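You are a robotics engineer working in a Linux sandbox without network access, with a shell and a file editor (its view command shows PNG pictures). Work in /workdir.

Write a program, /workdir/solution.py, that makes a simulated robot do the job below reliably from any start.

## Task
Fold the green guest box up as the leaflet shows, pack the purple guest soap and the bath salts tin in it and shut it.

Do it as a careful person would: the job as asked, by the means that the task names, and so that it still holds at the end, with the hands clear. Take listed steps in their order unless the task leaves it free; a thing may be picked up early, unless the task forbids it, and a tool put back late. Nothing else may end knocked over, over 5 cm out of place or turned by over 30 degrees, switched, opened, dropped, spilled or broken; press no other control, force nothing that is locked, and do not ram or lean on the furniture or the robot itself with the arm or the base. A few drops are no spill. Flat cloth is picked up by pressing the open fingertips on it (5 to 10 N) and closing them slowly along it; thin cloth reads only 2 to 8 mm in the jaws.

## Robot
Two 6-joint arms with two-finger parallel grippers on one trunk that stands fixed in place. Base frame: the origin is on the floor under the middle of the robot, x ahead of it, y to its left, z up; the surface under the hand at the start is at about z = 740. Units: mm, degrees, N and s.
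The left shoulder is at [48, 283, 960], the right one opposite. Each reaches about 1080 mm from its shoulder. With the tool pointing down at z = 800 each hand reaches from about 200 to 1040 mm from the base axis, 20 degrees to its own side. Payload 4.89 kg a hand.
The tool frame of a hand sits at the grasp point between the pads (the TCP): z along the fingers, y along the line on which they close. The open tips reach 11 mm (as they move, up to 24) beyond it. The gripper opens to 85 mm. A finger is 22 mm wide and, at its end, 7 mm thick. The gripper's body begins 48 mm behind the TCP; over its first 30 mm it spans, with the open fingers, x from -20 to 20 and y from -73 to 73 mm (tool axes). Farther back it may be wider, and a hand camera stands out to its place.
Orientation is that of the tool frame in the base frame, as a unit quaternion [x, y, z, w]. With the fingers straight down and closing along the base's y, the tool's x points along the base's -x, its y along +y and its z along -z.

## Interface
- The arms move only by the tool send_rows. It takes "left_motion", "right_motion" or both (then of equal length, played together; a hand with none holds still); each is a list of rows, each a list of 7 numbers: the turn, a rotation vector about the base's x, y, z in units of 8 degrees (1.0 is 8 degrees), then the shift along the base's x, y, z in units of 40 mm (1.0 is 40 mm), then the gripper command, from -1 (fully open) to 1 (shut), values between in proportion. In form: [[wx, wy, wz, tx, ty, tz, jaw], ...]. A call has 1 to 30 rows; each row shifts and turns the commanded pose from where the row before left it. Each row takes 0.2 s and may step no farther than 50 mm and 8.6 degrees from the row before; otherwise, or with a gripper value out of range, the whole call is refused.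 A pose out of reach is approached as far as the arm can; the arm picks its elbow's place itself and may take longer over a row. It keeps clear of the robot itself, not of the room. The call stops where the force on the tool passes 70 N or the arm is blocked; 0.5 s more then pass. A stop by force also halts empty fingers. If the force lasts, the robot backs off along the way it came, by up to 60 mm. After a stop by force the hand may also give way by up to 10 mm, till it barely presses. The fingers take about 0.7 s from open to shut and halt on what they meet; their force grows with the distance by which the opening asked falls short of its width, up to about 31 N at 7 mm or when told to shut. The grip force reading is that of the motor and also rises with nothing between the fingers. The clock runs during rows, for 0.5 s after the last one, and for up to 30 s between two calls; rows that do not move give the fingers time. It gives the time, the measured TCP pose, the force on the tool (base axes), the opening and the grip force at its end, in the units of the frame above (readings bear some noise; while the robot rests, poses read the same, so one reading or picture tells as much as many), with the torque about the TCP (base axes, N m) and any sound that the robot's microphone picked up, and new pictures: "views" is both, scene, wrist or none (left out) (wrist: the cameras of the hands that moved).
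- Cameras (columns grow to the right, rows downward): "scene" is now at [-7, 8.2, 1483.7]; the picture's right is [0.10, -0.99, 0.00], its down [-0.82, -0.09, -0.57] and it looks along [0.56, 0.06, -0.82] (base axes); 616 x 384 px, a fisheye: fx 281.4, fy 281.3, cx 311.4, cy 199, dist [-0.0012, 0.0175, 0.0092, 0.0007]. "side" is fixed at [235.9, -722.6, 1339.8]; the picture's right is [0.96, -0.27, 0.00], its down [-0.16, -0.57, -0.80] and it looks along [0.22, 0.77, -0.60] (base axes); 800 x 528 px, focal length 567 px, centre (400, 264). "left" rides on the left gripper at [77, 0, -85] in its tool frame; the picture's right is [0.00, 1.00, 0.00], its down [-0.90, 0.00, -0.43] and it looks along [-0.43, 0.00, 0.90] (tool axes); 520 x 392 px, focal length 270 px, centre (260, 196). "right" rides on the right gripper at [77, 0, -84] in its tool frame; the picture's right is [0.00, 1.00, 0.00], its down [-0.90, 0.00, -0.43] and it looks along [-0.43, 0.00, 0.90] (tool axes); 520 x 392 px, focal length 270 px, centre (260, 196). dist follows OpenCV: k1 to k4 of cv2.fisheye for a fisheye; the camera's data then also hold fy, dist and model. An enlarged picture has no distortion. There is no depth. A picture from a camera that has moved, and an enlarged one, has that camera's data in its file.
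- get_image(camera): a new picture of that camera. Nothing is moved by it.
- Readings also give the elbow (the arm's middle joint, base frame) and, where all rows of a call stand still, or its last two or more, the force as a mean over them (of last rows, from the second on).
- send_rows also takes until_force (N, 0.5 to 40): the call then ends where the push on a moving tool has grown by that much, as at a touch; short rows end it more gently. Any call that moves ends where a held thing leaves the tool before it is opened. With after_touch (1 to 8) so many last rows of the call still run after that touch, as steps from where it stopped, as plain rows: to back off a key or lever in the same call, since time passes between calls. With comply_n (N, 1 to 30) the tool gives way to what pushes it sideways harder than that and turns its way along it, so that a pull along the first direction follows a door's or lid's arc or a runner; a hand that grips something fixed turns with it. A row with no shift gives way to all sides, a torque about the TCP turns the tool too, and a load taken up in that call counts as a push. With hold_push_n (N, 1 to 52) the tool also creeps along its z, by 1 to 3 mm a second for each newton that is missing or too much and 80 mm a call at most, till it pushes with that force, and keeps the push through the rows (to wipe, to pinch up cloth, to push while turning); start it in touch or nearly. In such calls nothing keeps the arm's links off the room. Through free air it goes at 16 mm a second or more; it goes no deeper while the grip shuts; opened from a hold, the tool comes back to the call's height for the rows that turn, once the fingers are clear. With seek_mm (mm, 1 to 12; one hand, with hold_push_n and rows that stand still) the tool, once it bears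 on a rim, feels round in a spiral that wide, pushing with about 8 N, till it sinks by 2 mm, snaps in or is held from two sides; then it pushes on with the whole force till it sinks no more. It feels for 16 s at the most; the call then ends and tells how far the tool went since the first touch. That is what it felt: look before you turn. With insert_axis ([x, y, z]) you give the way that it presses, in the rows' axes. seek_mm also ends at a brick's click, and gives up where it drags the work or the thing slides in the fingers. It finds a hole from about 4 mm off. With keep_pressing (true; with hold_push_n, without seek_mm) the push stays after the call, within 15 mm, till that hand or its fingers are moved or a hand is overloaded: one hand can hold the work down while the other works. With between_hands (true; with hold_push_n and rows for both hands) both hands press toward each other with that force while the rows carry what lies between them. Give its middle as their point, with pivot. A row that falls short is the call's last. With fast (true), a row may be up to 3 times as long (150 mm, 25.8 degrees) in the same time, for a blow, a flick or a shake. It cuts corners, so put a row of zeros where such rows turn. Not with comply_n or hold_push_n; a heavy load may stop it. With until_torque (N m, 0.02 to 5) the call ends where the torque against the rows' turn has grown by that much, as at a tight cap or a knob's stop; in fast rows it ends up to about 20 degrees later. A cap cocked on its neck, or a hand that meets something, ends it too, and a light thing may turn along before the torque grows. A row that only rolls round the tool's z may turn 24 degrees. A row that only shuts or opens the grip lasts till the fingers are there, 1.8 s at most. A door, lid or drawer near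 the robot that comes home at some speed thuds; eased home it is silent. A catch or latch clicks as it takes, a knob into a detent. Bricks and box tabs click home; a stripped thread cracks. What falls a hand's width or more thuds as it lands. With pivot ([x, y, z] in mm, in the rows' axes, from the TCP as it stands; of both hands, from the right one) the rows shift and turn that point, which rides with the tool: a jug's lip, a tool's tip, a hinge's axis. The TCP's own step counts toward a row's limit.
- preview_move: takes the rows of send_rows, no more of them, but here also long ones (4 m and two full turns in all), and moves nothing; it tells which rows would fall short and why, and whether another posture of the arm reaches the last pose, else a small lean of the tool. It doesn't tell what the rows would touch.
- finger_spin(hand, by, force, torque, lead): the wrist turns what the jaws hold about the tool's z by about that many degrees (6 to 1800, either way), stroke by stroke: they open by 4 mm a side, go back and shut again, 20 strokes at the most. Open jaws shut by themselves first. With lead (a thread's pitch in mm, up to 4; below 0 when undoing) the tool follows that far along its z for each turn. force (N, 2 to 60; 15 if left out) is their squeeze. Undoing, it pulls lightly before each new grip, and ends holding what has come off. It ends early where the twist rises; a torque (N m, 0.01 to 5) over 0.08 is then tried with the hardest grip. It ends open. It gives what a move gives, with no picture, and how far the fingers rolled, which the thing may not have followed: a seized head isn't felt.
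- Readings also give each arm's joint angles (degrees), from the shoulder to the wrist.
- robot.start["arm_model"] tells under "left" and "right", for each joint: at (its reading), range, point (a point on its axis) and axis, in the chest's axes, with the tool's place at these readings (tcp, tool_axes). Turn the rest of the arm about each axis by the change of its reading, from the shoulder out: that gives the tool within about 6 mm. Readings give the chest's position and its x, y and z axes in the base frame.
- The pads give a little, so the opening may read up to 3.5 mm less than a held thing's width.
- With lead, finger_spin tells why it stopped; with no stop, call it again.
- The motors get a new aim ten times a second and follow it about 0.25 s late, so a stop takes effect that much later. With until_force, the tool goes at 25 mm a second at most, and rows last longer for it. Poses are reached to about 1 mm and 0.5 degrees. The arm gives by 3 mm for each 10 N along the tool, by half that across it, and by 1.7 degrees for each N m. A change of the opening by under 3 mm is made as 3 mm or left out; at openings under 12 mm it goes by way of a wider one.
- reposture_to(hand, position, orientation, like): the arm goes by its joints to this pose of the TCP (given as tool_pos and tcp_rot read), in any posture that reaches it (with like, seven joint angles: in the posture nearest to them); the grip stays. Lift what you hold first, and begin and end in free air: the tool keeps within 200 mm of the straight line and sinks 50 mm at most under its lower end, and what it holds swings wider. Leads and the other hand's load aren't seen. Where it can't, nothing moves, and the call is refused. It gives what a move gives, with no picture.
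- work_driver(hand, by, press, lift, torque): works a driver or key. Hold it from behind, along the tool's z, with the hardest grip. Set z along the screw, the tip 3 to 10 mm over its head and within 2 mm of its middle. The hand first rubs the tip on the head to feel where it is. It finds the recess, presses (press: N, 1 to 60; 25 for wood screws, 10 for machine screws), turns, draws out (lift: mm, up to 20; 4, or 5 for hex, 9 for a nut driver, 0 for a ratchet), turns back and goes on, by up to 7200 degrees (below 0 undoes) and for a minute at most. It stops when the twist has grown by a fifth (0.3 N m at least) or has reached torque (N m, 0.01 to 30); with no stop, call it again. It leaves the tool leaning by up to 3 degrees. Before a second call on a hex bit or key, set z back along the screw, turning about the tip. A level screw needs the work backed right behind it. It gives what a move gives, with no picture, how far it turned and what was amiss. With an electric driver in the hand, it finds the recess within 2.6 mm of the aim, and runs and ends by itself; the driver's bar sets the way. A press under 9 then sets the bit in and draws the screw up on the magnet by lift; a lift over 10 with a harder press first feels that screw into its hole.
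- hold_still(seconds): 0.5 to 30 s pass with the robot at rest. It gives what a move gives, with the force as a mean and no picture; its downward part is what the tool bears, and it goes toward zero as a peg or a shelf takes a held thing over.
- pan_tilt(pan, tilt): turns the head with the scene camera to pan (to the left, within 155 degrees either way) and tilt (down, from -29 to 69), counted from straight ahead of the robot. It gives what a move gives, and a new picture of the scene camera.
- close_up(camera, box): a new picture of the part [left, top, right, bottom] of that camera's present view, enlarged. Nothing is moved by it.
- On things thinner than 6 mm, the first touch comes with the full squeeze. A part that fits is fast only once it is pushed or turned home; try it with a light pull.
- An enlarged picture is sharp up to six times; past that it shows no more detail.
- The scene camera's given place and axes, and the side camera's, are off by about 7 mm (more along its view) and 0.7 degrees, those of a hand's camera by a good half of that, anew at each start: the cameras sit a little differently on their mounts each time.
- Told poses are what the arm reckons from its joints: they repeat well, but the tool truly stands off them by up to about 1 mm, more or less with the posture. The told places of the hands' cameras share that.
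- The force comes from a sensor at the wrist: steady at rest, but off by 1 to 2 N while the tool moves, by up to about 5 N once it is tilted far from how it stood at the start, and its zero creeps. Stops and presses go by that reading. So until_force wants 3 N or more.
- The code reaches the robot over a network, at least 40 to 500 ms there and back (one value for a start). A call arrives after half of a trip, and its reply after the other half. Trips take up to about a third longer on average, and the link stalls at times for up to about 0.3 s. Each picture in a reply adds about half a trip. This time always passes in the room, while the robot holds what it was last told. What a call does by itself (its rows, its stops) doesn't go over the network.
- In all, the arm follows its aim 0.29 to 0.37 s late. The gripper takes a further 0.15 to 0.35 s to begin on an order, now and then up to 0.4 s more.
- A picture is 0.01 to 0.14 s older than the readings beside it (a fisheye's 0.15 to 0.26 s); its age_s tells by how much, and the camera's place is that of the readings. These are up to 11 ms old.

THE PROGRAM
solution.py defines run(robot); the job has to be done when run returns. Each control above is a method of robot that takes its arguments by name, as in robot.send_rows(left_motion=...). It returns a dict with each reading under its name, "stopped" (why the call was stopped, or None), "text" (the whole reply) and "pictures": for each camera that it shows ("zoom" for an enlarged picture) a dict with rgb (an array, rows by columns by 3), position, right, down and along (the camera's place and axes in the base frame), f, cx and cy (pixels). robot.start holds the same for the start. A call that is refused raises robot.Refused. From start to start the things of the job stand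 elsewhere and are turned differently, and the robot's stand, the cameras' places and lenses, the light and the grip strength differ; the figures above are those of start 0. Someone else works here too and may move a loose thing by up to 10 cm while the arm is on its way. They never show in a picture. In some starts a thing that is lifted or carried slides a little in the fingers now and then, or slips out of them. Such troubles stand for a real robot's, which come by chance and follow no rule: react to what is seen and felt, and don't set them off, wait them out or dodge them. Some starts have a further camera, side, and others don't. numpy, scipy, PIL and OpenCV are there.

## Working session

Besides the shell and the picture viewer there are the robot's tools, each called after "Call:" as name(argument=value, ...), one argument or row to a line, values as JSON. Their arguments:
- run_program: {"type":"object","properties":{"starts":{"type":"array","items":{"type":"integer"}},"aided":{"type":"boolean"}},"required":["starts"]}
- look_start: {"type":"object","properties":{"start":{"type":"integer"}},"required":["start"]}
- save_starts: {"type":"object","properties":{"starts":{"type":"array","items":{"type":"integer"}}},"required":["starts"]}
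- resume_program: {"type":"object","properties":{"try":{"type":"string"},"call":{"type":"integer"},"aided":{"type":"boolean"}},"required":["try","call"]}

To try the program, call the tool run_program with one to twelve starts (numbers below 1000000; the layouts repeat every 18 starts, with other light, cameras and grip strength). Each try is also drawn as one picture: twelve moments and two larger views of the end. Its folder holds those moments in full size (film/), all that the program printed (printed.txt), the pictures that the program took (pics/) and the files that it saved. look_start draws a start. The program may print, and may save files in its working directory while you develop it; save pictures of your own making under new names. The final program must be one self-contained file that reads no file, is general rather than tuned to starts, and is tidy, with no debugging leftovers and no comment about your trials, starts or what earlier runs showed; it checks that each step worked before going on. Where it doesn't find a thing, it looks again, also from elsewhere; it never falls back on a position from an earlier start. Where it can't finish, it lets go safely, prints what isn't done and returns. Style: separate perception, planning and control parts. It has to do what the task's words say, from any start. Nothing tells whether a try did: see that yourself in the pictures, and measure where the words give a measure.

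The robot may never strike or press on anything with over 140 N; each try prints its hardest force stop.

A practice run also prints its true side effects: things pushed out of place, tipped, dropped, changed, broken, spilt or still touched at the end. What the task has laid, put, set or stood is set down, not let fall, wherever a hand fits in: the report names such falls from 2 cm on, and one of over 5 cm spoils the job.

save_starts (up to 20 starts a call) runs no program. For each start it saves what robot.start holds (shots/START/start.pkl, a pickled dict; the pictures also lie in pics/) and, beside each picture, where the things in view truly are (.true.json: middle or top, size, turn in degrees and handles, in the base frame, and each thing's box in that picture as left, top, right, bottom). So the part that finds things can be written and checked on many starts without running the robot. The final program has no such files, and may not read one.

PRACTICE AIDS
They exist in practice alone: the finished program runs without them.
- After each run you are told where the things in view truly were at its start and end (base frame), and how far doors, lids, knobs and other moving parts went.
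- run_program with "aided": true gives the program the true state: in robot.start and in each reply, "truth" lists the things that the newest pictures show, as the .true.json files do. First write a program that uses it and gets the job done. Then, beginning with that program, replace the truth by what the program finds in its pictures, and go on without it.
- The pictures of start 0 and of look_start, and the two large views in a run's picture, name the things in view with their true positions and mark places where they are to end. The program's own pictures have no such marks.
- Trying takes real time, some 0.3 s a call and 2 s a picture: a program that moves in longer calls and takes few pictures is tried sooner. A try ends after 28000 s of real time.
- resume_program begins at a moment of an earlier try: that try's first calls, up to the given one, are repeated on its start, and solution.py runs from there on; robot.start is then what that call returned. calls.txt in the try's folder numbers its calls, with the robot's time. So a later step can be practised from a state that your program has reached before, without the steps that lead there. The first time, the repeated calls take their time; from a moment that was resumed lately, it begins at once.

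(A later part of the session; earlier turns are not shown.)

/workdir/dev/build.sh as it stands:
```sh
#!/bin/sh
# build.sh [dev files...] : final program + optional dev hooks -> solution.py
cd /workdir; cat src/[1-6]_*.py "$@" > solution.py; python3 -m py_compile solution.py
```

```bash
cd /workdir; cat src/3_perception.py
```

```text
# ======================================================================================
# Perception
# ======================================================================================

class View:
    """A picture with its camera. mount is the camera's true shift and tilt, in its own axes."""

    def __init__(self, picture, mount=None):
        self.picture = picture
        self.rgb = np.asarray(picture['rgb'], np.float32)
        self.set_mount(np.zeros(6) if mount is None else mount)
        r, g, b = cv2.split(cv2.GaussianBlur(self.rgb, (0, 0), .7))
        green = (g - r > .08 * (g + r) + 3) & (g > b)
        ground = (r - g > .02 * r) & (r - b > .14 * r) & (r > 55)
        self.kind = green.astype(np.float32) - ground

    def set_mount(self, mount):
        told = np.column_stack([self.picture[key] for key in ('right', 'down', 'along')])
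        self.position = self.picture['position'] + told @ mount[:3]
        self.axes = told @ Rotation.from_rotvec(np.radians(mount[3:])).as_matrix()

    def project(self, points):
        """Array indices (column, row) of points of the base frame."""
        camera = self.picture
        x, y, z = np.moveaxis((points - self.position) @ self.axes, -1, 0)
        if camera.get('model') == 'fisheye':
            r = np.hypot(x, y) + 1e-9
            angle = np.arctan2(r, z)
            scale = angle / r * (1 + sum(k * angle ** (2 * i + 2) for i, k in enumerate(camera['dist'])))
        else:
            scale = 1 / np.maximum(z, 5)
        return np.stack([camera['cx'] - .5 + camera['f'] * x * scale,
                         camera['cy'] - .5 + camera.get('fy', camera['f']) * y * scale], -1)

    def pixel_size(self, points):
        return np.linalg.norm(points - self.position, axis=-1) / self.picture['f']

    def from_above(self, layer, centre, radius, step, z=0):
        """A layer laid out on a level plane: rows run along x, columns along y."""
        ticks = np.arange(-radius, radius + step / 2, step)
        x, y = np.meshgrid(centre[0] + ticks, centre[1] + ticks, indexing='ij')
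        points = np.stack([x, y, np.full_like(x, TABLE + z)], -1)
        return sample(layer, self.project(points)), points


def sample(layer, pixels):
    pixels = np.asarray(pixels, np.float32)
    return cv2.remap(layer, pixels[..., 0], pixels[..., 1], cv2.INTER_LINEAR)


def fill(size, polygons):
    mask = np.zeros(size, np.float32)
    for polygon in polygons:
        cv2.fillPoly(mask, [np.round(np.clip(polygon, -2e4, 2e4) * 16).astype(np.int32)], 1, shift=4)
    return mask


def largest_blob(mask):
    labels, count = ndimage.label(mask)
    return labels == 1 + np.argmax(np.bincount(labels.ravel())[1:]) if count else mask.astype(bool)


def rough_frame(view, box, radius, turns, step=4):
    """Slides and turns the box's shadow over the picture; None if it fits nowhere."""
    half = 320
    kind, points = view.from_above(view.kind, box.frame.origin, radius + half, step)
    size = (2 * half // step + 1,) * 2
    best, place = .45, None
    for yaw in box.frame.place[2] + np.asarray(turns):
        frame = Frame(*box.frame.place[:2], yaw)
        rays = [frame.to_base(p) - view.position for p in box_shape(box.angles).values()]
        cast = [view.position + r * (TABLE - view.position[2]) / r[:, 2:] for r in rays]
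        mask = fill(size, [(c - frame.origin + half)[:, 1::-1] / step for c in cast])
        scores = cv2.matchTemplate(kind, 2 * mask - cv2.dilate(mask, np.ones((13, 13))), cv2.TM_CCORR)
        row, column = np.unravel_index(scores.argmax(), scores.shape)
        if scores.max() / mask.sum() > best:
            best = scores.max() / mask.sum()
            place = (*points[row + half // step, column + half // step, :2], yaw)
    return place and Frame(*place)


class EdgeMatches:
    """The box's edges that a camera should see, each point with the picture's edge found within reach."""
    NAMES, POINTS, OUTWARD = edge_points()
    SPAN = np.arange(-24, 24.1, .5)

    def __init__(self, view, frame, angles, reach, ignored=()):
        self.view, self.names, self.points = view, self.NAMES, self.POINTS
        moves, eye = panel_moves(angles), frame.from_base(view.position)
        middle = self.placed(moves, self.POINTS)
        facing = ((self.placed(moves, self.POINTS + Z) - middle) * (eye - middle)).sum(1)
        self.points = self.POINTS + np.sign(facing)[:, None] * CARD / 2 * Z
        outward = self.placed(moves, self.POINTS + self.OUTWARD) - middle
        across = unit(np.cross(middle - eye, self.placed(moves, self.POINTS + np.cross(self.OUTWARD, Z)) - middle))
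        across *= np.sign((across * outward).sum(1))[:, None]

        distances, sizes = np.linalg.norm(middle - eye, axis=1), view.pixel_size(frame.to_base(middle))
        own, beyond, far = (card_depths(moves, eye, middle + k * sizes[:, None] * across) - distances
                            for k in (-3, 2.5, 6))
        inside = middle - 2 * outward
        seen = card_depths(moves, eye, inside) > np.linalg.norm(inside - eye, axis=1) - .3
        seen &= np.isfinite(own) & (beyond > 8) & ~np.isin(self.NAMES, hanging_on(ignored))
        bare = np.isinf(beyond)

        corners = frame.to_base(self.placed(moves, self.points))
        pixels = view.project(corners)
        normals = unit(view.project(corners + frame.rot.apply(across)) - pixels)
        lines = pixels[:, None] + self.SPAN[:, None] * normals[:, None]
        kind = sample(view.kind, lines)
        offsets, found = self.search(sample(view.rgb, lines), kind, bare, reach / sizes)

        self.expected = self.NAMES[seen & (kind[:, 42] != 0) & (kind[:, 54] != 0)]
        self.against = np.count_nonzero(seen & bare & np.isinf(far) & ((kind[:, 42] < -.6) | (kind[:, 55] > .6)))
        keep = seen & found
        self.names, self.points, self.normals = self.NAMES[keep], self.points[keep], normals[keep]
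        self.sizes, self.weights = sizes[keep], np.where(bare, 1, .5)[keep]
        self.found = (pixels + offsets[:, None] * normals)[keep]

    def placed(self, moves, points):
        result = np.empty_like(points)
        for name, (R, shift) in moves.items():
            result[self.names == name] = points[self.names == name] @ R.T + shift
        return result

    def search(self, colours, kind, bare, reach):
        """Along each line, the nearest step from green to table or, if not bare, to another shade of green."""
        slopes = ndimage.gaussian_filter1d(colours, 1.6, axis=1, order=1)
        strength = np.where(bare[:, None], slopes[..., 0] - slopes[..., 1], np.linalg.norm(slopes, axis=2) - 2)
        deep, inside, close, outside, far = (np.roll(kind, shift, axis=1) for shift in (10, 6, -4, -7, -10))
        steps = np.where(bare[:, None], (inside > .6) & (np.minimum(close, outside) < -.6),
                         (np.maximum(inside, deep) > .6) & (np.maximum(np.abs(outside), far) > .6))
        steps &= (strength > 1) & (strength >= ndimage.maximum_filter1d(strength, 5, axis=1))
        steps &= np.abs(self.SPAN) <= np.minimum(reach, 18)[:, None] + 1
        index = np.where(steps, np.abs(self.SPAN), 99).argmin(1).clip(1, len(self.SPAN) - 2)
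        before, peak, after = (strength[np.arange(len(index)), index + k] for k in (-1, 0, 1))
        return self.SPAN[index] + .25 * (before - after) / np.minimum(before - 2 * peak + after, -1e-6), steps.any(1)

    def misses(self, frame, moves):
        pixels = self.view.project(frame.to_base(self.placed(moves, self.points)))
        return ((pixels - self.found) * self.normals).sum(1) * self.sizes


class Sighting(NamedTuple):
    """The box as fitted to pictures; settled tells that the edges alone fix its place."""
    frame: Frame
    angles: dict
    mount: np.ndarray
    settled: bool


LOOSE, HELD = vec(12, 12, 5), vec(1.5, 1.5, .7)


def fit_box(views, start, angles, leeway=LOOSE, ignored=(), calibrate=False):
    """Fits the box's place and folded creases, or the camera's mount too; None if the edges disagree."""
    count = 3 + len(angles)
    centre = np.r_[start.place, list(angles.values()), [0] * 6 * calibrate]
    spread = np.r_[leeway, [3] * len(angles), ([3.5] * 3 + [.35] * 3) * calibrate]

    def unpack(values):
        for view in views * calibrate:
            view.set_mount(values[count:])
        return Frame(*values[:3]), dict(zip(angles, values[3:count]))

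    def residuals(values):
        frame, folds = unpack(values)
        moves = panel_moves(folds)
        misses = np.concatenate([m.misses(frame, moves) * m.weights for m in matches]) / (reach / 3)
        return np.r_[np.sign(misses) * np.sqrt(np.log1p(misses ** 2)) * reach / 3, (values - centre) / spread]

    values = centre
    for reach in (14, 8, 4, 2.5) if leeway is LOOSE else (6, 4, 2.5):
        matches = [EdgeMatches(view, *unpack(values), reach, ignored) for view in views]
        result = optimize.least_squares(residuals, values, x_scale=spread, ftol=1e-4)
        values = result.x
    frame, folds = unpack(values)
    for match in matches:
        close = np.abs(match.misses(frame, panel_moves(folds))) < np.maximum(1.3, 1.5 * match.sizes)
        if close.sum() < max(20, .4 * len(match.expected), 5 * match.against):
            return None
    doubt = np.linalg.pinv(result.jac.T @ result.jac)[:3, :3] * np.outer(*[vec(1, 1, np.radians(100))] * 2)
    return Sighting(frame, folds, values[count:], np.linalg.eigvalsh(doubt)[-1] < .8)


def locate_box(view, box, held):
    """The box in one picture of a hand's camera, or None. One that is not held may have been moved."""
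    seen = held and fit_box([view], box.frame, box.angles, HELD, box.unsure)
    if seen:
        return seen
    seen = fit_box([view], box.frame, box.angles, LOOSE, box.unsure)
    if not seen:
        rough = rough_frame(view, box, 132, range(-32, 33, 4))
        seen = rough and fit_box([view], rough, box.angles, LOOSE, box.unsure)
    return seen if seen and seen.settled else None


def crease_angles(view, box, ranges):
    """Of the angles in ranges, those at which most edges of their panels show; None if few ever do."""
    panels = hanging_on(ranges)
    best, found = 4, None
    for values in product(*ranges.values()):
        angles = {**box.angles, **dict(zip(ranges, values))}
        match = EdgeMatches(view, box.frame, angles, 2)
        close = np.exp(-(match.misses(box.frame, panel_moves(angles)) / 1.5) ** 2)
        score = 1.5 * close[np.isin(match.names, panels)].sum() - .5 * np.isin(match.expected, panels).sum()
        if score > best:
            best, found = score, angles
    seen = found and fit_box([view], box.frame, found, HELD)
    return found and {name: (seen.angles if seen else found)[name] for name in ranges}


def find_tray(view):
    rgb, points = view.from_above(view.rgb, (450, 100), 440, 4, 6)
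    r, g, b = cv2.split(rgb)
    red = (r > 1.55 * g) & (r > 50) & (g < 1.45 * b + 10) & (points[..., 0] > 170) & (points[..., 0] < 720)
    blob = largest_blob(ndimage.binary_opening(red, np.ones((2, 2))))
    if blob.sum() < 300:
        return None
    (x, y), size, yaw = cv2.minAreaRect(points[blob][:, :2].astype(np.float32))
    return Obstacle(Frame(x, y, yaw), vec(*size) / 2 + 2, 30, 0)


def find_leaflet(view, blank):
    """Finds the leaflet's foot as the long line beyond the blank where wood turns to white."""
    step = 4
    rgb, points = view.from_above(view.rgb, (600, blank.origin[1]), 440, step)
    r, g, b = cv2.split(rgb)
    yellow = (r - b) / (r + g + b + 30)
    usable = ((r >= g - 2) & (r < 1.5 * g) & (r > 70)).astype(np.float32)
    fall = np.clip(np.roll(yellow, 2, 0) - np.roll(yellow, -2, 0), -.05, .08)
    fall *= np.roll(usable, 2, 0) * np.roll(usable, -2, 0)
    fall[(points[..., 0] < blank.origin[0] + 90) | (points[..., 0] > 800)] = 0
    middle = (len(fall) - 1) / 2
    best, foot = .012, None
    for yaw in range(-30, 31):
        warp = cv2.getRotationMatrix2D((middle, middle), -yaw, 1)
        scores = cv2.blur(cv2.warpAffine(fall, warp, fall.shape), (420 // step, 3))
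        row, column = np.unravel_index(scores.argmax(), scores.shape)
        if scores.max() > best:
            column, row = cv2.invertAffineTransform(warp) @ (column, row, 1)
            best, foot = scores.max(), Frame(*points[0, 0, :2] + step * vec(row, column), yaw)
    return foot and Obstacle(Frame(*foot.to_base(93 * U)[:2], foot.place[2]), vec(97, 220), 270, .6)


def outline_fit(layer, allowed, outline, normals):
    """Where an outline is brighter inside than outside all round: its score and a mask of the spot."""
    def shifted(by):
        return cv2.warpAffine(layer, np.float32([[1, 0, -by[1]], [0, 1, -by[0]]]), layer.shape)
    contrast = np.array([shifted(p - 2 * n) - shifted(p + 1.5 * n) for p, n in zip(outline, normals)])
    whole = np.where(allowed, np.percentile(contrast, 20, axis=0), 0)
    if whole.max() < 12:
        return 0, None
    scores = np.where(whole > .5 * whole.max(), contrast.mean(0), 0)
    return scores.max(), largest_blob(scores > .9 * scores.max())


def find_soap(view, centre, floor, radius):
    """Finds the purple band, then the pale label round it."""
    rgb, points = view.from_above(view.rgb, centre, radius + 40, 1, floor + SOAP.height)
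    r, g, b = cv2.split(cv2.GaussianBlur(rgb, (0, 0), .8))
    purple = ndimage.binary_opening((b - g > .13 * b + 5) & (r - g > 6), np.ones((3, 3)))
    spots = points[purple & largest_blob(ndimage.binary_dilation(purple, iterations=19))][:, :2]
    if len(spots) < 130:
        return None
    along = np.linalg.svd(spots - spots.mean(0), full_matrices=False)[2][0]
    rgb, points = view.from_above(view.rgb, spots.mean(0), 70, 1, floor + SOAP.height)
    blue = cv2.GaussianBlur(rgb[..., 2], (0, 0), .8)
    allowed = np.linalg.norm(points[..., :2] - spots.mean(0), axis=-1) < 26
    corners = vec((1, -1, 0), (1, 1, 0), (-1, 1, 0), (-1, -1, 0)) * (SOAP.length / 2, SOAP.width / 2, 0)
    best, place = 0, None
    for yaw in np.degrees(np.arctan2(along[1], along[0])) + np.arange(-9, 9.1, 1.5):
        outline, directions = rim_points(turn(Z, yaw).apply(corners), 8)
        score, spot = outline_fit(blue, allowed, outline, np.cross(directions, Z))
        if score > best:
            best, place = score, Frame(*points[spot].mean(0)[:2], yaw)
    return place


def find_tin(view, centre, floor, radius):
    """Finds the cream disc within its dark rim."""
    rgb, points = view.from_above(view.rgb, centre, radius + 30, 1, floor + TIN.height)
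    r, g, b = cv2.split(cv2.GaussianBlur(rgb, (0, 0), .8))
    cream = ((r > g - 8) & (g > .7 * r) & (g > b + 5) & (g > 70)).astype(np.float32)
    allowed = (cv2.blur(cream, (29, 29)) > .7) & (cv2.erode(r, np.ones((45, 45))) > 0)
    allowed &= np.linalg.norm(points[..., :2] - centre[:2], axis=-1) < radius
    around = np.arange(0, 360, 15)
    normals = np.column_stack([cosd(around), sind(around)])
    score, spot = outline_fit(np.minimum(r, g), allowed, (TIN.width / 2 - 1.3) * normals, normals)
    return Frame(*points[spot].mean(0)[:2], 0) if score else None


def find_item(view, item, centre, floor, radius=170):
    """Place and turn of the soap or the tin near centre, if it lies at height floor; else None."""
    return (find_soap if item is SOAP else find_tin)(view, centre, floor, radius)
```

```bash
cd /workdir; dev/build.sh dev/hook.py; wc -l solution.py; cp -r src /tmp/src_029
```

```text
1604 solution.py
```

Call:
run_program(
  starts=[0,1,3,5,8,9,12,16],
  aided=true,
)

```text
start 0: the program crashed; ended at 10 s after 5 calls; force stops 0; side effects: none; picture: runs/029_start0/film.png
truly, at the start (base frame, mm): green guest box middle [439.0, -79.0, 741.0], turned 179.0 degrees; purple guest soap middle [494.0, 216.0, 754.0], turned 87.0 degrees; green guest box inside top [439.0, -81.0, 742.0], turned 179.0 degrees; bath salts tin middle [398.0, 226.0, 754.0], turned 76.0 degrees; green guest box left back ear middle [545.0, -170.0, 741.0], turned to 0.0 degrees (shut 90.0, open 0.0); red soap tray middle [446.0, 221.0, 745.0], turned 84.0 degrees; guest box leaflet middle [719.0, -43.0, 873.0], turned -77.0 degrees; green guest box left side middle [547.0, -82.0, 741.0], turned to -0.0 degrees (shut 90.0, open 0.0); green guest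 box back wall middle [437.0, -169.0, 741.0], turned to -0.0 degrees (shut 90.0, open 0.0); green guest box left lid wing middle [533.0, -260.0, 741.0], turned to 0.0 degrees (shut 90.0, open 0.0); green guest box lid middle [435.0, -254.0, 741.0], turned to -0.0 degrees (shut 90.0, open 0.0); green guest box left front ear middle [549.0, 7.0, 741.0], turned to -0.0 degrees (shut 90.0, open 0.0); green guest box inner wall middle [443.0, 68.0, 741.0], turned to -0.0 degrees (shut 90.0, open 0.0); green guest box front wall middle [442.0, 10.0, 741.0], turned to -0.0 degrees (shut 90.0, open 0.0); green guest box lid flap middle [433.0, -335.0, 741.0], turned to -0.0 degrees (shut 90.0, open 0.0); green guest box right back ear middle [330.0, -165.0, 741.0], turned to 0.0 degrees (shut 90.0, open 0.0)
truly, at the end (base frame, mm): green guest box middle [439.0, -79.0, 741.0], turned 179.0 degrees; purple guest soap middle [494.0, 216.0, 754.0], turned 87.0 degrees; green guest box inside top [439.0, -81.0, 742.0], turned 179.0 degrees; bath salts tin middle [398.0, 226.0, 754.0], turned 76.0 degrees; green guest box front wall middle [442.0, 10.0, 741.0], turned to -0.0 degrees (shut 90.0, open 0.0); green guest box left side middle [547.0, -82.0, 741.0], turned to -0.0 degrees (shut 90.0, open 0.0); green guest box wall top middle [442.0, 39.0, 741.0], turned to -0.0 degrees (shut 90.0, open 0.0); green guest box back wall middle [437.0, -169.0, 741.0], turned to -0.0 degrees (shut 90.0, open 0.0); green guest box left front ear middle [549.0, 7.0, 741.0], turned to -0.0 degrees (shut 90.0, open 0.0); green guest box right side middle [331.0, -77.0, 741.0], turned to -0.0 degrees (shut 90.0, open 0.0); green guest box inner wall middle [443.0, 68.0, 741.0], turned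 to -0.0 degrees (shut 90.0, open 0.0); green guest box left back ear middle [545.0, -170.0, 741.0], turned to 0.0 degrees (shut 90.0, open 0.0); green guest box right front ear middle [334.0, 12.0, 741.0], turned to -0.0 degrees (shut 90.0, open 0.0); green guest box right back ear middle [330.0, -165.0, 741.0], turned to 0.0 degrees (shut 90.0, open 0.0); guest box leaflet middle [719.0, -43.0, 873.0], turned -77.0 degrees; green guest box lid middle [435.0, -254.0, 741.0], turned to -0.0 degrees (shut 90.0, open 0.0)
truly, parts that move: green guest box left back ear turns from 90 (shut) to 0 (open) degrees: 0 at the start, 0 to 0 on the way, 0 at the end; green guest box left side turns from 90 (shut) to 0 (open) degrees: -0 at the start, -0 to -0 on the way, -0 at the end; green guest box back wall turns from 90 (shut) to 0 (open) degrees: -0 at the start, -0 to -0 on the way, -0 at the end; green guest box left lid wing turns from 90 (shut) to 0 (open) degrees: 0 at the start, 0 to 0 on the way, 0 at the end; green guest box lid turns from 90 (shut) to 0 (open) degrees: -0 at the start, -0 to -0 on the way, -0 at the end; green guest box left front ear turns from 90 (shut) to 0 (open) degrees: -0 at the start, -0 to -0 on the way, -0 at the end; green guest box inner wall turns from 90 (shut) to 0 (open) degrees: -0 at the start, -0 to -0 on the way, -0 at the end; green guest box front wall turns from 90 (shut) to 0 (open) degrees: -0 at the start, -0 to -0 on the way, -0 at the end
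Traceback (most recent call last):
  File "solution.py", line 1604, in run
    def run(robot): _run(Spy(robot))
                    ~~~~^^^^^^^^^^^^
  File "solution.py", line 1493, in run
    trouble = job.attempt(action)
  File "solution.py", line 1601, in attempt
    return _attempt(self, logged, min(tries, TRIES))
  File "solution.py", line 1481, in attempt
    action()
    ~~~~~~^^
  File "solution.py", line 1598, in logged
    try: action()
         ~~~~~~^^
  File "solution.py", line 1227, in survey
    self.calibrate('right')
    ~~~~~~~~~~~~~~^^^^^^^^^
  File "solution.py", line 1581, in calibrate
    _cal(self, hand); tf = true_frame()
    ~~~~^^^^^^^^^^^^
  File "solution.py", line 1244, in calibrate
    views.append(bench.view(hand))
                 ~~~~~~~~~~^^^^^^
  File "solution.py", line 1048, in view
    return View(self.arms.picture(hand), self.mounts.get(hand))
                ~~~~~~~~~~~~~~~~~^^^^^^
  File "solution.py", line 970, in picture
    self.sync(hand)
    ~~~~~~~~~^^^^^^
  File "solution.py", line 966, in sync
    self.aim[hand] = self.measured(hand).opened(self.aim[hand].w)
                     ~~~~~~~~~~~~~^^^^^^
  File "solution.py", line 955, in measured
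    return Pose(reading[hand + '_tool_pos'] + self.offset[hand], Rotation.from_quat(reading[hand + '_tcp_rot']),
                ~~~~~~~^^^^^^^^^^^^^^^^^^^^
KeyError: 'right_tool_pos'

start 1: the program crashed; ended at 11 s after 5 calls; force stops 0; side effects: none; picture: runs/029_start1/film.png
truly, at the start (base frame, mm): green guest box middle [392.0, -130.0, 741.0], turned -177.0 degrees; purple guest soap middle [333.0, 145.0, 754.0], turned 6.0 degrees; green guest box inside top [392.0, -131.0, 742.0], turned -177.0 degrees; bath salts tin middle [328.0, 241.0, 754.0], turned -5.0 degrees; guest box leaflet middle [656.0, -219.0, 873.0], turned -89.0 degrees; green guest box left back ear middle [504.0, -212.0, 741.0], turned to 0.0 degrees (shut 90.0, open 0.0); green guest box left side middle [500.0, -124.0, 741.0], turned to -0.0 degrees (shut 90.0, open 0.0); green guest box left lid wing middle [499.0, -302.0, 741.0], turned to 0.0 degrees (shut 90.0, open 0.0); green guest box back wall middle [396.0, -219.0, 741.0], turned to -0.0 degrees (shut 90.0, open 0.0); green guest box left front ear middle [495.0, -35.0, 741.0], turned to -0.0 degrees (shut 90.0, open 0.0); green guest box lid middle [401.0, -304.0, 741.0], turned to -0.0 degrees (shut 90.0, open 0.0); green guest box front wall middle [387.0, -40.0, 741.0], turned to -0.0 degrees (shut 90.0, open 0.0); green guest box wall top middle [385.0, -11.0, 741.0], turned to -0.0 degrees (shut 90.0, open 0.0); green guest box lid flap middle [405.0, -385.0, 741.0], turned to -0.0 degrees (shut 90.0, open 0.0); green guest box right back ear middle [289.0, -224.0, 741.0], turned to 0.0 degrees (shut 90.0, open 0.0); green guest box right side middle [284.0, -135.0, 741.0], turned to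 -0.0 degrees (shut 90.0, open 0.0)
truly, at the end (base frame, mm): green guest box middle [392.0, -130.0, 741.0], turned -177.0 degrees; purple guest soap middle [333.0, 145.0, 754.0], turned 6.0 degrees; green guest box inside top [392.0, -131.0, 742.0], turned -177.0 degrees; bath salts tin middle [328.0, 241.0, 754.0], turned -5.0 degrees; green guest box front wall middle [387.0, -40.0, 741.0], turned to -0.0 degrees (shut 90.0, open 0.0); green guest box left side middle [500.0, -124.0, 741.0], turned to -0.0 degrees (shut 90.0, open 0.0); green guest box back wall middle [396.0, -219.0, 741.0], turned to -0.0 degrees (shut 90.0, open 0.0); green guest box wall top middle [385.0, -11.0, 741.0], turned to -0.0 degrees (shut 90.0, open 0.0); green guest box left front ear middle [495.0, -35.0, 741.0], turned to -0.0 degrees (shut 90.0, open 0.0); green guest box right side middle [284.0, -135.0, 741.0], turned to -0.0 degrees (shut 90.0, open 0.0); green guest box left back ear middle [504.0, -212.0, 741.0], turned to 0.0 degrees (shut 90.0, open 0.0); green guest box inner wall middle [384.0, 18.0, 741.0], turned to -0.0 degrees (shut 90.0, open 0.0); green guest box right front ear middle [279.0, -46.0, 741.0], turned to -0.0 degrees (shut 90.0, open 0.0); green guest box right back ear middle [289.0, -224.0, 741.0], turned to 0.0 degrees (shut 90.0, open 0.0); green guest box lid middle [401.0, -304.0, 741.0], turned to -0.0 degrees (shut 90.0, open 0.0); guest box leaflet middle [656.0, -219.0, 873.0], turned -89.0 degrees
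truly, parts that move: green guest box left back ear turns from 90 (shut) to 0 (open) degrees: 0 at the start, 0 to 0 on the way, 0 at the end; green guest box left side turns from 90 (shut) to 0 (open) degrees: -0 at the start, -0 to -0 on the way, -0 at the end; green guest box left lid wing turns from 90 (shut) to 0 (open) degrees: 0 at the start, 0 to 0 on the way, 0 at the end; green guest box back wall turns from 90 (shut) to 0 (open) degrees: -0 at the start, -0 to -0 on the way, -0 at the end; green guest box left front ear turns from 90 (shut) to 0 (open) degrees: -0 at the start, -0 to -0 on the way, -0 at the end; green guest box lid turns from 90 (shut) to 0 (open) degrees: -0 at the start, -0 to -0 on the way, -0 at the end; green guest box front wall turns from 90 (shut) to 0 (open) degrees: -0 at the start, -0 to -0 on the way, -0 at the end; green guest box wall top turns from 90 (shut) to 0 (open) degrees: -0 at the start, -0 to -0 on the way, -0 at the end
Traceback (most recent call last):
  File "solution.py", line 1604, in run
    def run(robot): _run(Spy(robot))
                    ~~~~^^^^^^^^^^^^
  File "solution.py", line 1493, in run
    trouble = job.attempt(action)
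  File "solution.py", line 1601, in attempt
    return _attempt(self, logged, min(tries, TRIES))
  File "solution.py", line 1481, in attempt
    action()
    ~~~~~~^^
  File "solution.py", line 1598, in logged
    try: action()
         ~~~~~~^^
  File "solution.py", line 1227, in survey
    self.calibrate('right')
    ~~~~~~~~~~~~~~^^^^^^^^^
  File "solution.py", line 1581, in calibrate
    _cal(self, hand); tf = true_frame()
    ~~~~^^^^^^^^^^^^
  File "solution.py", line 1244, in calibrate
    views.append(bench.view(hand))
                 ~~~~~~~~~~^^^^^^
  File "solution.py", line 1048, in view
    return View(self.arms.picture(hand), self.mounts.get(hand))
                ~~~~~~~~~~~~~~~~~^^^^^^
  File "solution.py", line 970, in picture
    self.sync(hand)
    ~~~~~~~~~^^^^^^
  File "solution.py", line 966, in sync
    self.aim[hand] = self.measured(hand).opened(self.aim[hand].w)
                     ~~~~~~~~~~~~~^^^^^^
  File "solution.py", line 955, in measured
    return Pose(reading[hand + '_tool_pos'] + self.offset[hand], Rotation.from_quat(reading[hand + '_tcp_rot']),
                ~~~~~~~^^^^^^^^^^^^^^^^^^^^
KeyError: 'right_tool_pos'

start 3: the program crashed; ended at 10 s after 5 calls; force stops 0; side effects: none; picture: runs/029_start3/film.png
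truly, at the start (base frame, mm): green guest box middle [394.0, -115.0, 741.0], turned -153.0 degrees; purple guest soap middle [441.0, 224.0, 754.0], turned 47.0 degrees; green guest box inside top [394.0, -117.0, 742.0], turned -153.0 degrees; bath salts tin middle [374.0, 293.0, 754.0], turned 36.0 degrees; guest box leaflet middle [745.0, -129.0, 873.0], turned -95.0 degrees; red soap tray middle [407.0, 258.0, 745.0], turned 44.0 degrees; green guest box left lid wing middle [561.0, -230.0, 741.0], turned to 0.0 degrees (shut 90.0, open 0.0); green guest box left back ear middle [530.0, -146.0, 741.0], turned to 0.0 degrees (shut 90.0, open 0.0); green guest box left front ear middle [450.0, 13.0, 741.0], turned to -0.0 degrees (shut 90.0, open 0.0); green guest box lid middle [473.0, -271.0, 741.0], turned to -0.0 degrees (shut 90.0, open 0.0); green guest box lid flap middle [509.0, -344.0, 741.0], turned to -0.0 degrees (shut 90.0, open 0.0); green guest box left side middle [490.0, -67.0, 741.0], turned to -0.0 degrees (shut 90.0, open 0.0); green guest box back wall middle [434.0, -195.0, 741.0], turned to -0.0 degrees (shut 90.0, open 0.0); green guest box inner wall middle [327.0, 16.0, 741.0], turned to -0.0 degrees (shut 90.0, open 0.0); green guest box right lid wing middle [387.0, -318.0, 741.0], turned to 0.0 degrees (shut 90.0, open 0.0); green guest box wall top middle [340.0, -10.0, 741.0], turned to -0.0 degrees (shut 90.0, open 0.0)
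truly, at the end (base frame, mm): green guest box middle [394.0, -115.0, 741.0], turned -153.0 degrees; purple guest soap middle [441.0, 224.0, 754.0], turned 47.0 degrees; green guest box inside top [394.0, -117.0, 742.0], turned -153.0 degrees; bath salts tin middle [374.0, 293.0, 754.0], turned 36.0 degrees; green guest box front wall middle [353.0, -36.0, 741.0], turned to -0.0 degrees (shut 90.0, open 0.0); green guest box left side middle [490.0, -67.0, 741.0], turned to -0.0 degrees (shut 90.0, open 0.0); green guest box back wall middle [434.0, -195.0, 741.0], turned to -0.0 degrees (shut 90.0, open 0.0); green guest box wall top middle [340.0, -10.0, 741.0], turned to -0.0 degrees (shut 90.0, open 0.0); green guest box left front ear middle [450.0, 13.0, 741.0], turned to -0.0 degrees (shut 90.0, open 0.0); green guest box right side middle [297.0, -164.0, 741.0], turned to -0.0 degrees (shut 90.0, open 0.0); green guest box left back ear middle [530.0, -146.0, 741.0], turned to 0.0 degrees (shut 90.0, open 0.0); green guest box inner wall middle [327.0, 16.0, 741.0], turned to -0.0 degrees (shut 90.0, open 0.0); green guest box right front ear middle [257.0, -85.0, 741.0], turned to -0.0 degrees (shut 90.0, open 0.0); green guest box right back ear middle [338.0, -243.0, 741.0], turned to 0.0 degrees (shut 90.0, open 0.0); red soap tray middle [407.0, 258.0, 745.0], turned 44.0 degrees; green guest box lid middle [473.0, -271.0, 741.0], turned to -0.0 degrees (shut 90.0, open 0.0)
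truly, parts that move: green guest box left lid wing turns from 90 (shut) to 0 (open) degrees: 0 at the start, 0 to 0 on the way, 0 at the end; green guest box left back ear turns from 90 (shut) to 0 (open) degrees: 0 at the start, 0 to 0 on the way, 0 at the end; green guest box left front ear turns from 90 (shut) to 0 (open) degrees: -0 at the start, -0 to -0 on the way, -0 at the end; green guest box lid turns from 90 (shut) to 0 (open) degrees: -0 at the start, -0 to -0 on the way, -0 at the end; green guest box lid flap turns from 90 (shut) to 0 (open) degrees: -0 at the start, -0 to -0 on the way, -0 at the end; green guest box left side turns from 90 (shut) to 0 (open) degrees: -0 at the start, -0 to -0 on the way, -0 at the end; green guest box back wall turns from 90 (shut) to 0 (open) degrees: -0 at the start, -0 to -0 on the way, -0 at the end; green guest box inner wall turns from 90 (shut) to 0 (open) degrees: -0 at the start, -0 to -0 on the way, -0 at the end
Traceback (most recent call last):
  File "solution.py", line 1604, in run
    def run(robot): _run(Spy(robot))
                    ~~~~^^^^^^^^^^^^
  File "solution.py", line 1493, in run
    trouble = job.attempt(action)
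  File "solution.py", line 1601, in attempt
    return _attempt(self, logged, min(tries, TRIES))
  File "solution.py", line 1481, in attempt
    action()
    ~~~~~~^^
  File "solution.py", line 1598, in logged
    try: action()
         ~~~~~~^^
  File "solution.py", line 1227, in survey
    self.calibrate('right')
    ~~~~~~~~~~~~~~^^^^^^^^^
  File "solution.py", line 1581, in calibrate
    _cal(self, hand); tf = true_frame()
    ~~~~^^^^^^^^^^^^
  File "solution.py", line 1244, in calibrate
    views.append(bench.view(hand))
                 ~~~~~~~~~~^^^^^^
  File "solution.py", line 1048, in view
    return View(self.arms.picture(hand), self.mounts.get(hand))
                ~~~~~~~~~~~~~~~~~^^^^^^
  File "solution.py", line 970, in picture
    self.sync(hand)
    ~~~~~~~~~^^^^^^
  File "solution.py", line 966, in sync
    self.aim[hand] = self.measured(hand).opened(self.aim[hand].w)
                     ~~~~~~~~~~~~~^^^^^^
  File "solution.py", line 955, in measured
    return Pose(reading[hand + '_tool_pos'] + self.offset[hand], Rotation.from_quat(reading[hand + '_tcp_rot']),
                ~~~~~~~^^^^^^^^^^^^^^^^^^^^
KeyError: 'right_tool_pos'

start 5: the program crashed; ended at 11 s after 5 calls; force stops 0; side effects: none; picture: runs/029_start5/film.png
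truly, at the start (base frame, mm): green guest box middle [400.0, -186.0, 741.0], turned -173.0 degrees; purple guest soap middle [447.0, 164.0, 754.0], turned -144.0 degrees; green guest box inside top [400.0, -188.0, 742.0], turned -173.0 degrees; bath salts tin middle [499.0, 84.0, 754.0], turned -155.0 degrees; guest box leaflet middle [712.0, -228.0, 873.0], turned -88.0 degrees; red soap tray middle [473.0, 124.0, 745.0], turned -147.0 degrees; green guest box left back ear middle [517.0, -262.0, 741.0], turned to 0.0 degrees (shut 90.0, open 0.0); green guest box left lid wing middle [518.0, -352.0, 741.0], turned to 0.0 degrees (shut 90.0, open 0.0); green guest box left side middle [507.0, -174.0, 741.0], turned to -0.0 degrees (shut 90.0, open 0.0); green guest box left front ear middle [497.0, -86.0, 741.0], turned to -0.0 degrees (shut 90.0, open 0.0); green guest box back wall middle [410.0, -275.0, 741.0], turned to -0.0 degrees (shut 90.0, open 0.0); green guest box lid middle [420.0, -360.0, 741.0], turned to -0.0 degrees (shut 90.0, open 0.0); green guest box inner wall middle [383.0, -40.0, 741.0], turned to -0.0 degrees (shut 90.0, open 0.0); green guest box wall top middle [386.0, -69.0, 741.0], turned to -0.0 degrees (shut 90.0, open 0.0); green guest box lid flap middle [430.0, -441.0, 741.0], turned to -0.0 degrees (shut 90.0, open 0.0); green guest box front wall middle [390.0, -98.0, 741.0], turned to -0.0 degrees (shut 90.0, open 0.0)
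truly, at the end (base frame, mm): green guest box middle [400.0, -186.0, 741.0], turned -173.0 degrees; purple guest soap middle [447.0, 164.0, 754.0], turned -144.0 degrees; green guest box inside top [400.0, -188.0, 742.0], turned -173.0 degrees; bath salts tin middle [499.0, 84.0, 754.0], turned -155.0 degrees; green guest box front wall middle [390.0, -98.0, 741.0], turned to -0.0 degrees (shut 90.0, open 0.0); green guest box left side middle [507.0, -174.0, 741.0], turned to -0.0 degrees (shut 90.0, open 0.0); green guest box back wall middle [410.0, -275.0, 741.0], turned to -0.0 degrees (shut 90.0, open 0.0); green guest box wall top middle [386.0, -69.0, 741.0], turned to -0.0 degrees (shut 90.0, open 0.0); green guest box right side middle [293.0, -199.0, 741.0], turned to -0.0 degrees (shut 90.0, open 0.0); green guest box left front ear middle [497.0, -86.0, 741.0], turned to -0.0 degrees (shut 90.0, open 0.0); green guest box left back ear middle [517.0, -262.0, 741.0], turned to 0.0 degrees (shut 90.0, open 0.0); green guest box inner wall middle [383.0, -40.0, 741.0], turned to -0.0 degrees (shut 90.0, open 0.0); green guest box right front ear middle [283.0, -110.0, 741.0], turned to -0.0 degrees (shut 90.0, open 0.0); green guest box right back ear middle [303.0, -287.0, 741.0], turned to 0.0 degrees (shut 90.0, open 0.0); green guest box lid middle [420.0, -360.0, 741.0], turned to -0.0 degrees (shut 90.0, open 0.0); green guest box left lid wing middle [518.0, -352.0, 741.0], turned to 0.0 degrees (shut 90.0, open 0.0)
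truly, parts that move: green guest box left back ear turns from 90 (shut) to 0 (open) degrees: 0 at the start, 0 to 0 on the way, 0 at the end; green guest box left lid wing turns from 90 (shut) to 0 (open) degrees: 0 at the start, 0 to 0 on the way, 0 at the end; green guest box left side turns from 90 (shut) to 0 (open) degrees: -0 at the start, -0 to -0 on the way, -0 at the end; green guest box left front ear turns from 90 (shut) to 0 (open) degrees: -0 at the start, -0 to -0 on the way, -0 at the end; green guest box back wall turns from 90 (shut) to 0 (open) degrees: -0 at the start, -0 to -0 on the way, -0 at the end; green guest box lid turns from 90 (shut) to 0 (open) degrees: -0 at the start, -0 to -0 on the way, -0 at the end; green guest box inner wall turns from 90 (shut) to 0 (open) degrees: -0 at the start, -0 to -0 on the way, -0 at the end; green guest box wall top turns from 90 (shut) to 0 (open) degrees: -0 at the start, -0 to -0 on the way, -0 at the end
Traceback (most recent call last):
  File "solution.py", line 1604, in run
    def run(robot): _run(Spy(robot))
                    ~~~~^^^^^^^^^^^^
  File "solution.py", line 1493, in run
    trouble = job.attempt(action)
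  File "solution.py", line 1601, in attempt
    return _attempt(self, logged, min(tries, TRIES))
  File "solution.py", line 1481, in attempt
    action()
    ~~~~~~^^
  File "solution.py", line 1598, in logged
    try: action()
         ~~~~~~^^
  File "solution.py", line 1227, in survey
    self.calibrate('right')
    ~~~~~~~~~~~~~~^^^^^^^^^
  File "solution.py", line 1581, in calibrate
    _cal(self, hand); tf = true_frame()
    ~~~~^^^^^^^^^^^^
  File "solution.py", line 1244, in calibrate
    views.append(bench.view(hand))
                 ~~~~~~~~~~^^^^^^
  File "solution.py", line 1048, in view
    return View(self.arms.picture(hand), self.mounts.get(hand))
                ~~~~~~~~~~~~~~~~~^^^^^^
  File "solution.py", line 970, in picture
    self.sync(hand)
    ~~~~~~~~~^^^^^^
  File "solution.py", line 966, in sync
    self.aim[hand] = self.measured(hand).opened(self.aim[hand].w)
                     ~~~~~~~~~~~~~^^^^^^
  File "solution.py", line 955, in measured
    return Pose(reading[hand + '_tool_pos'] + self.offset[hand], Rotation.from_quat(reading[hand + '_tcp_rot']),
                ~~~~~~~^^^^^^^^^^^^^^^^^^^^
KeyError: 'right_tool_pos'

start 8: the program crashed; ended at 9 s after 5 calls; force stops 0; side effects: none; picture: runs/029_start8/film.png
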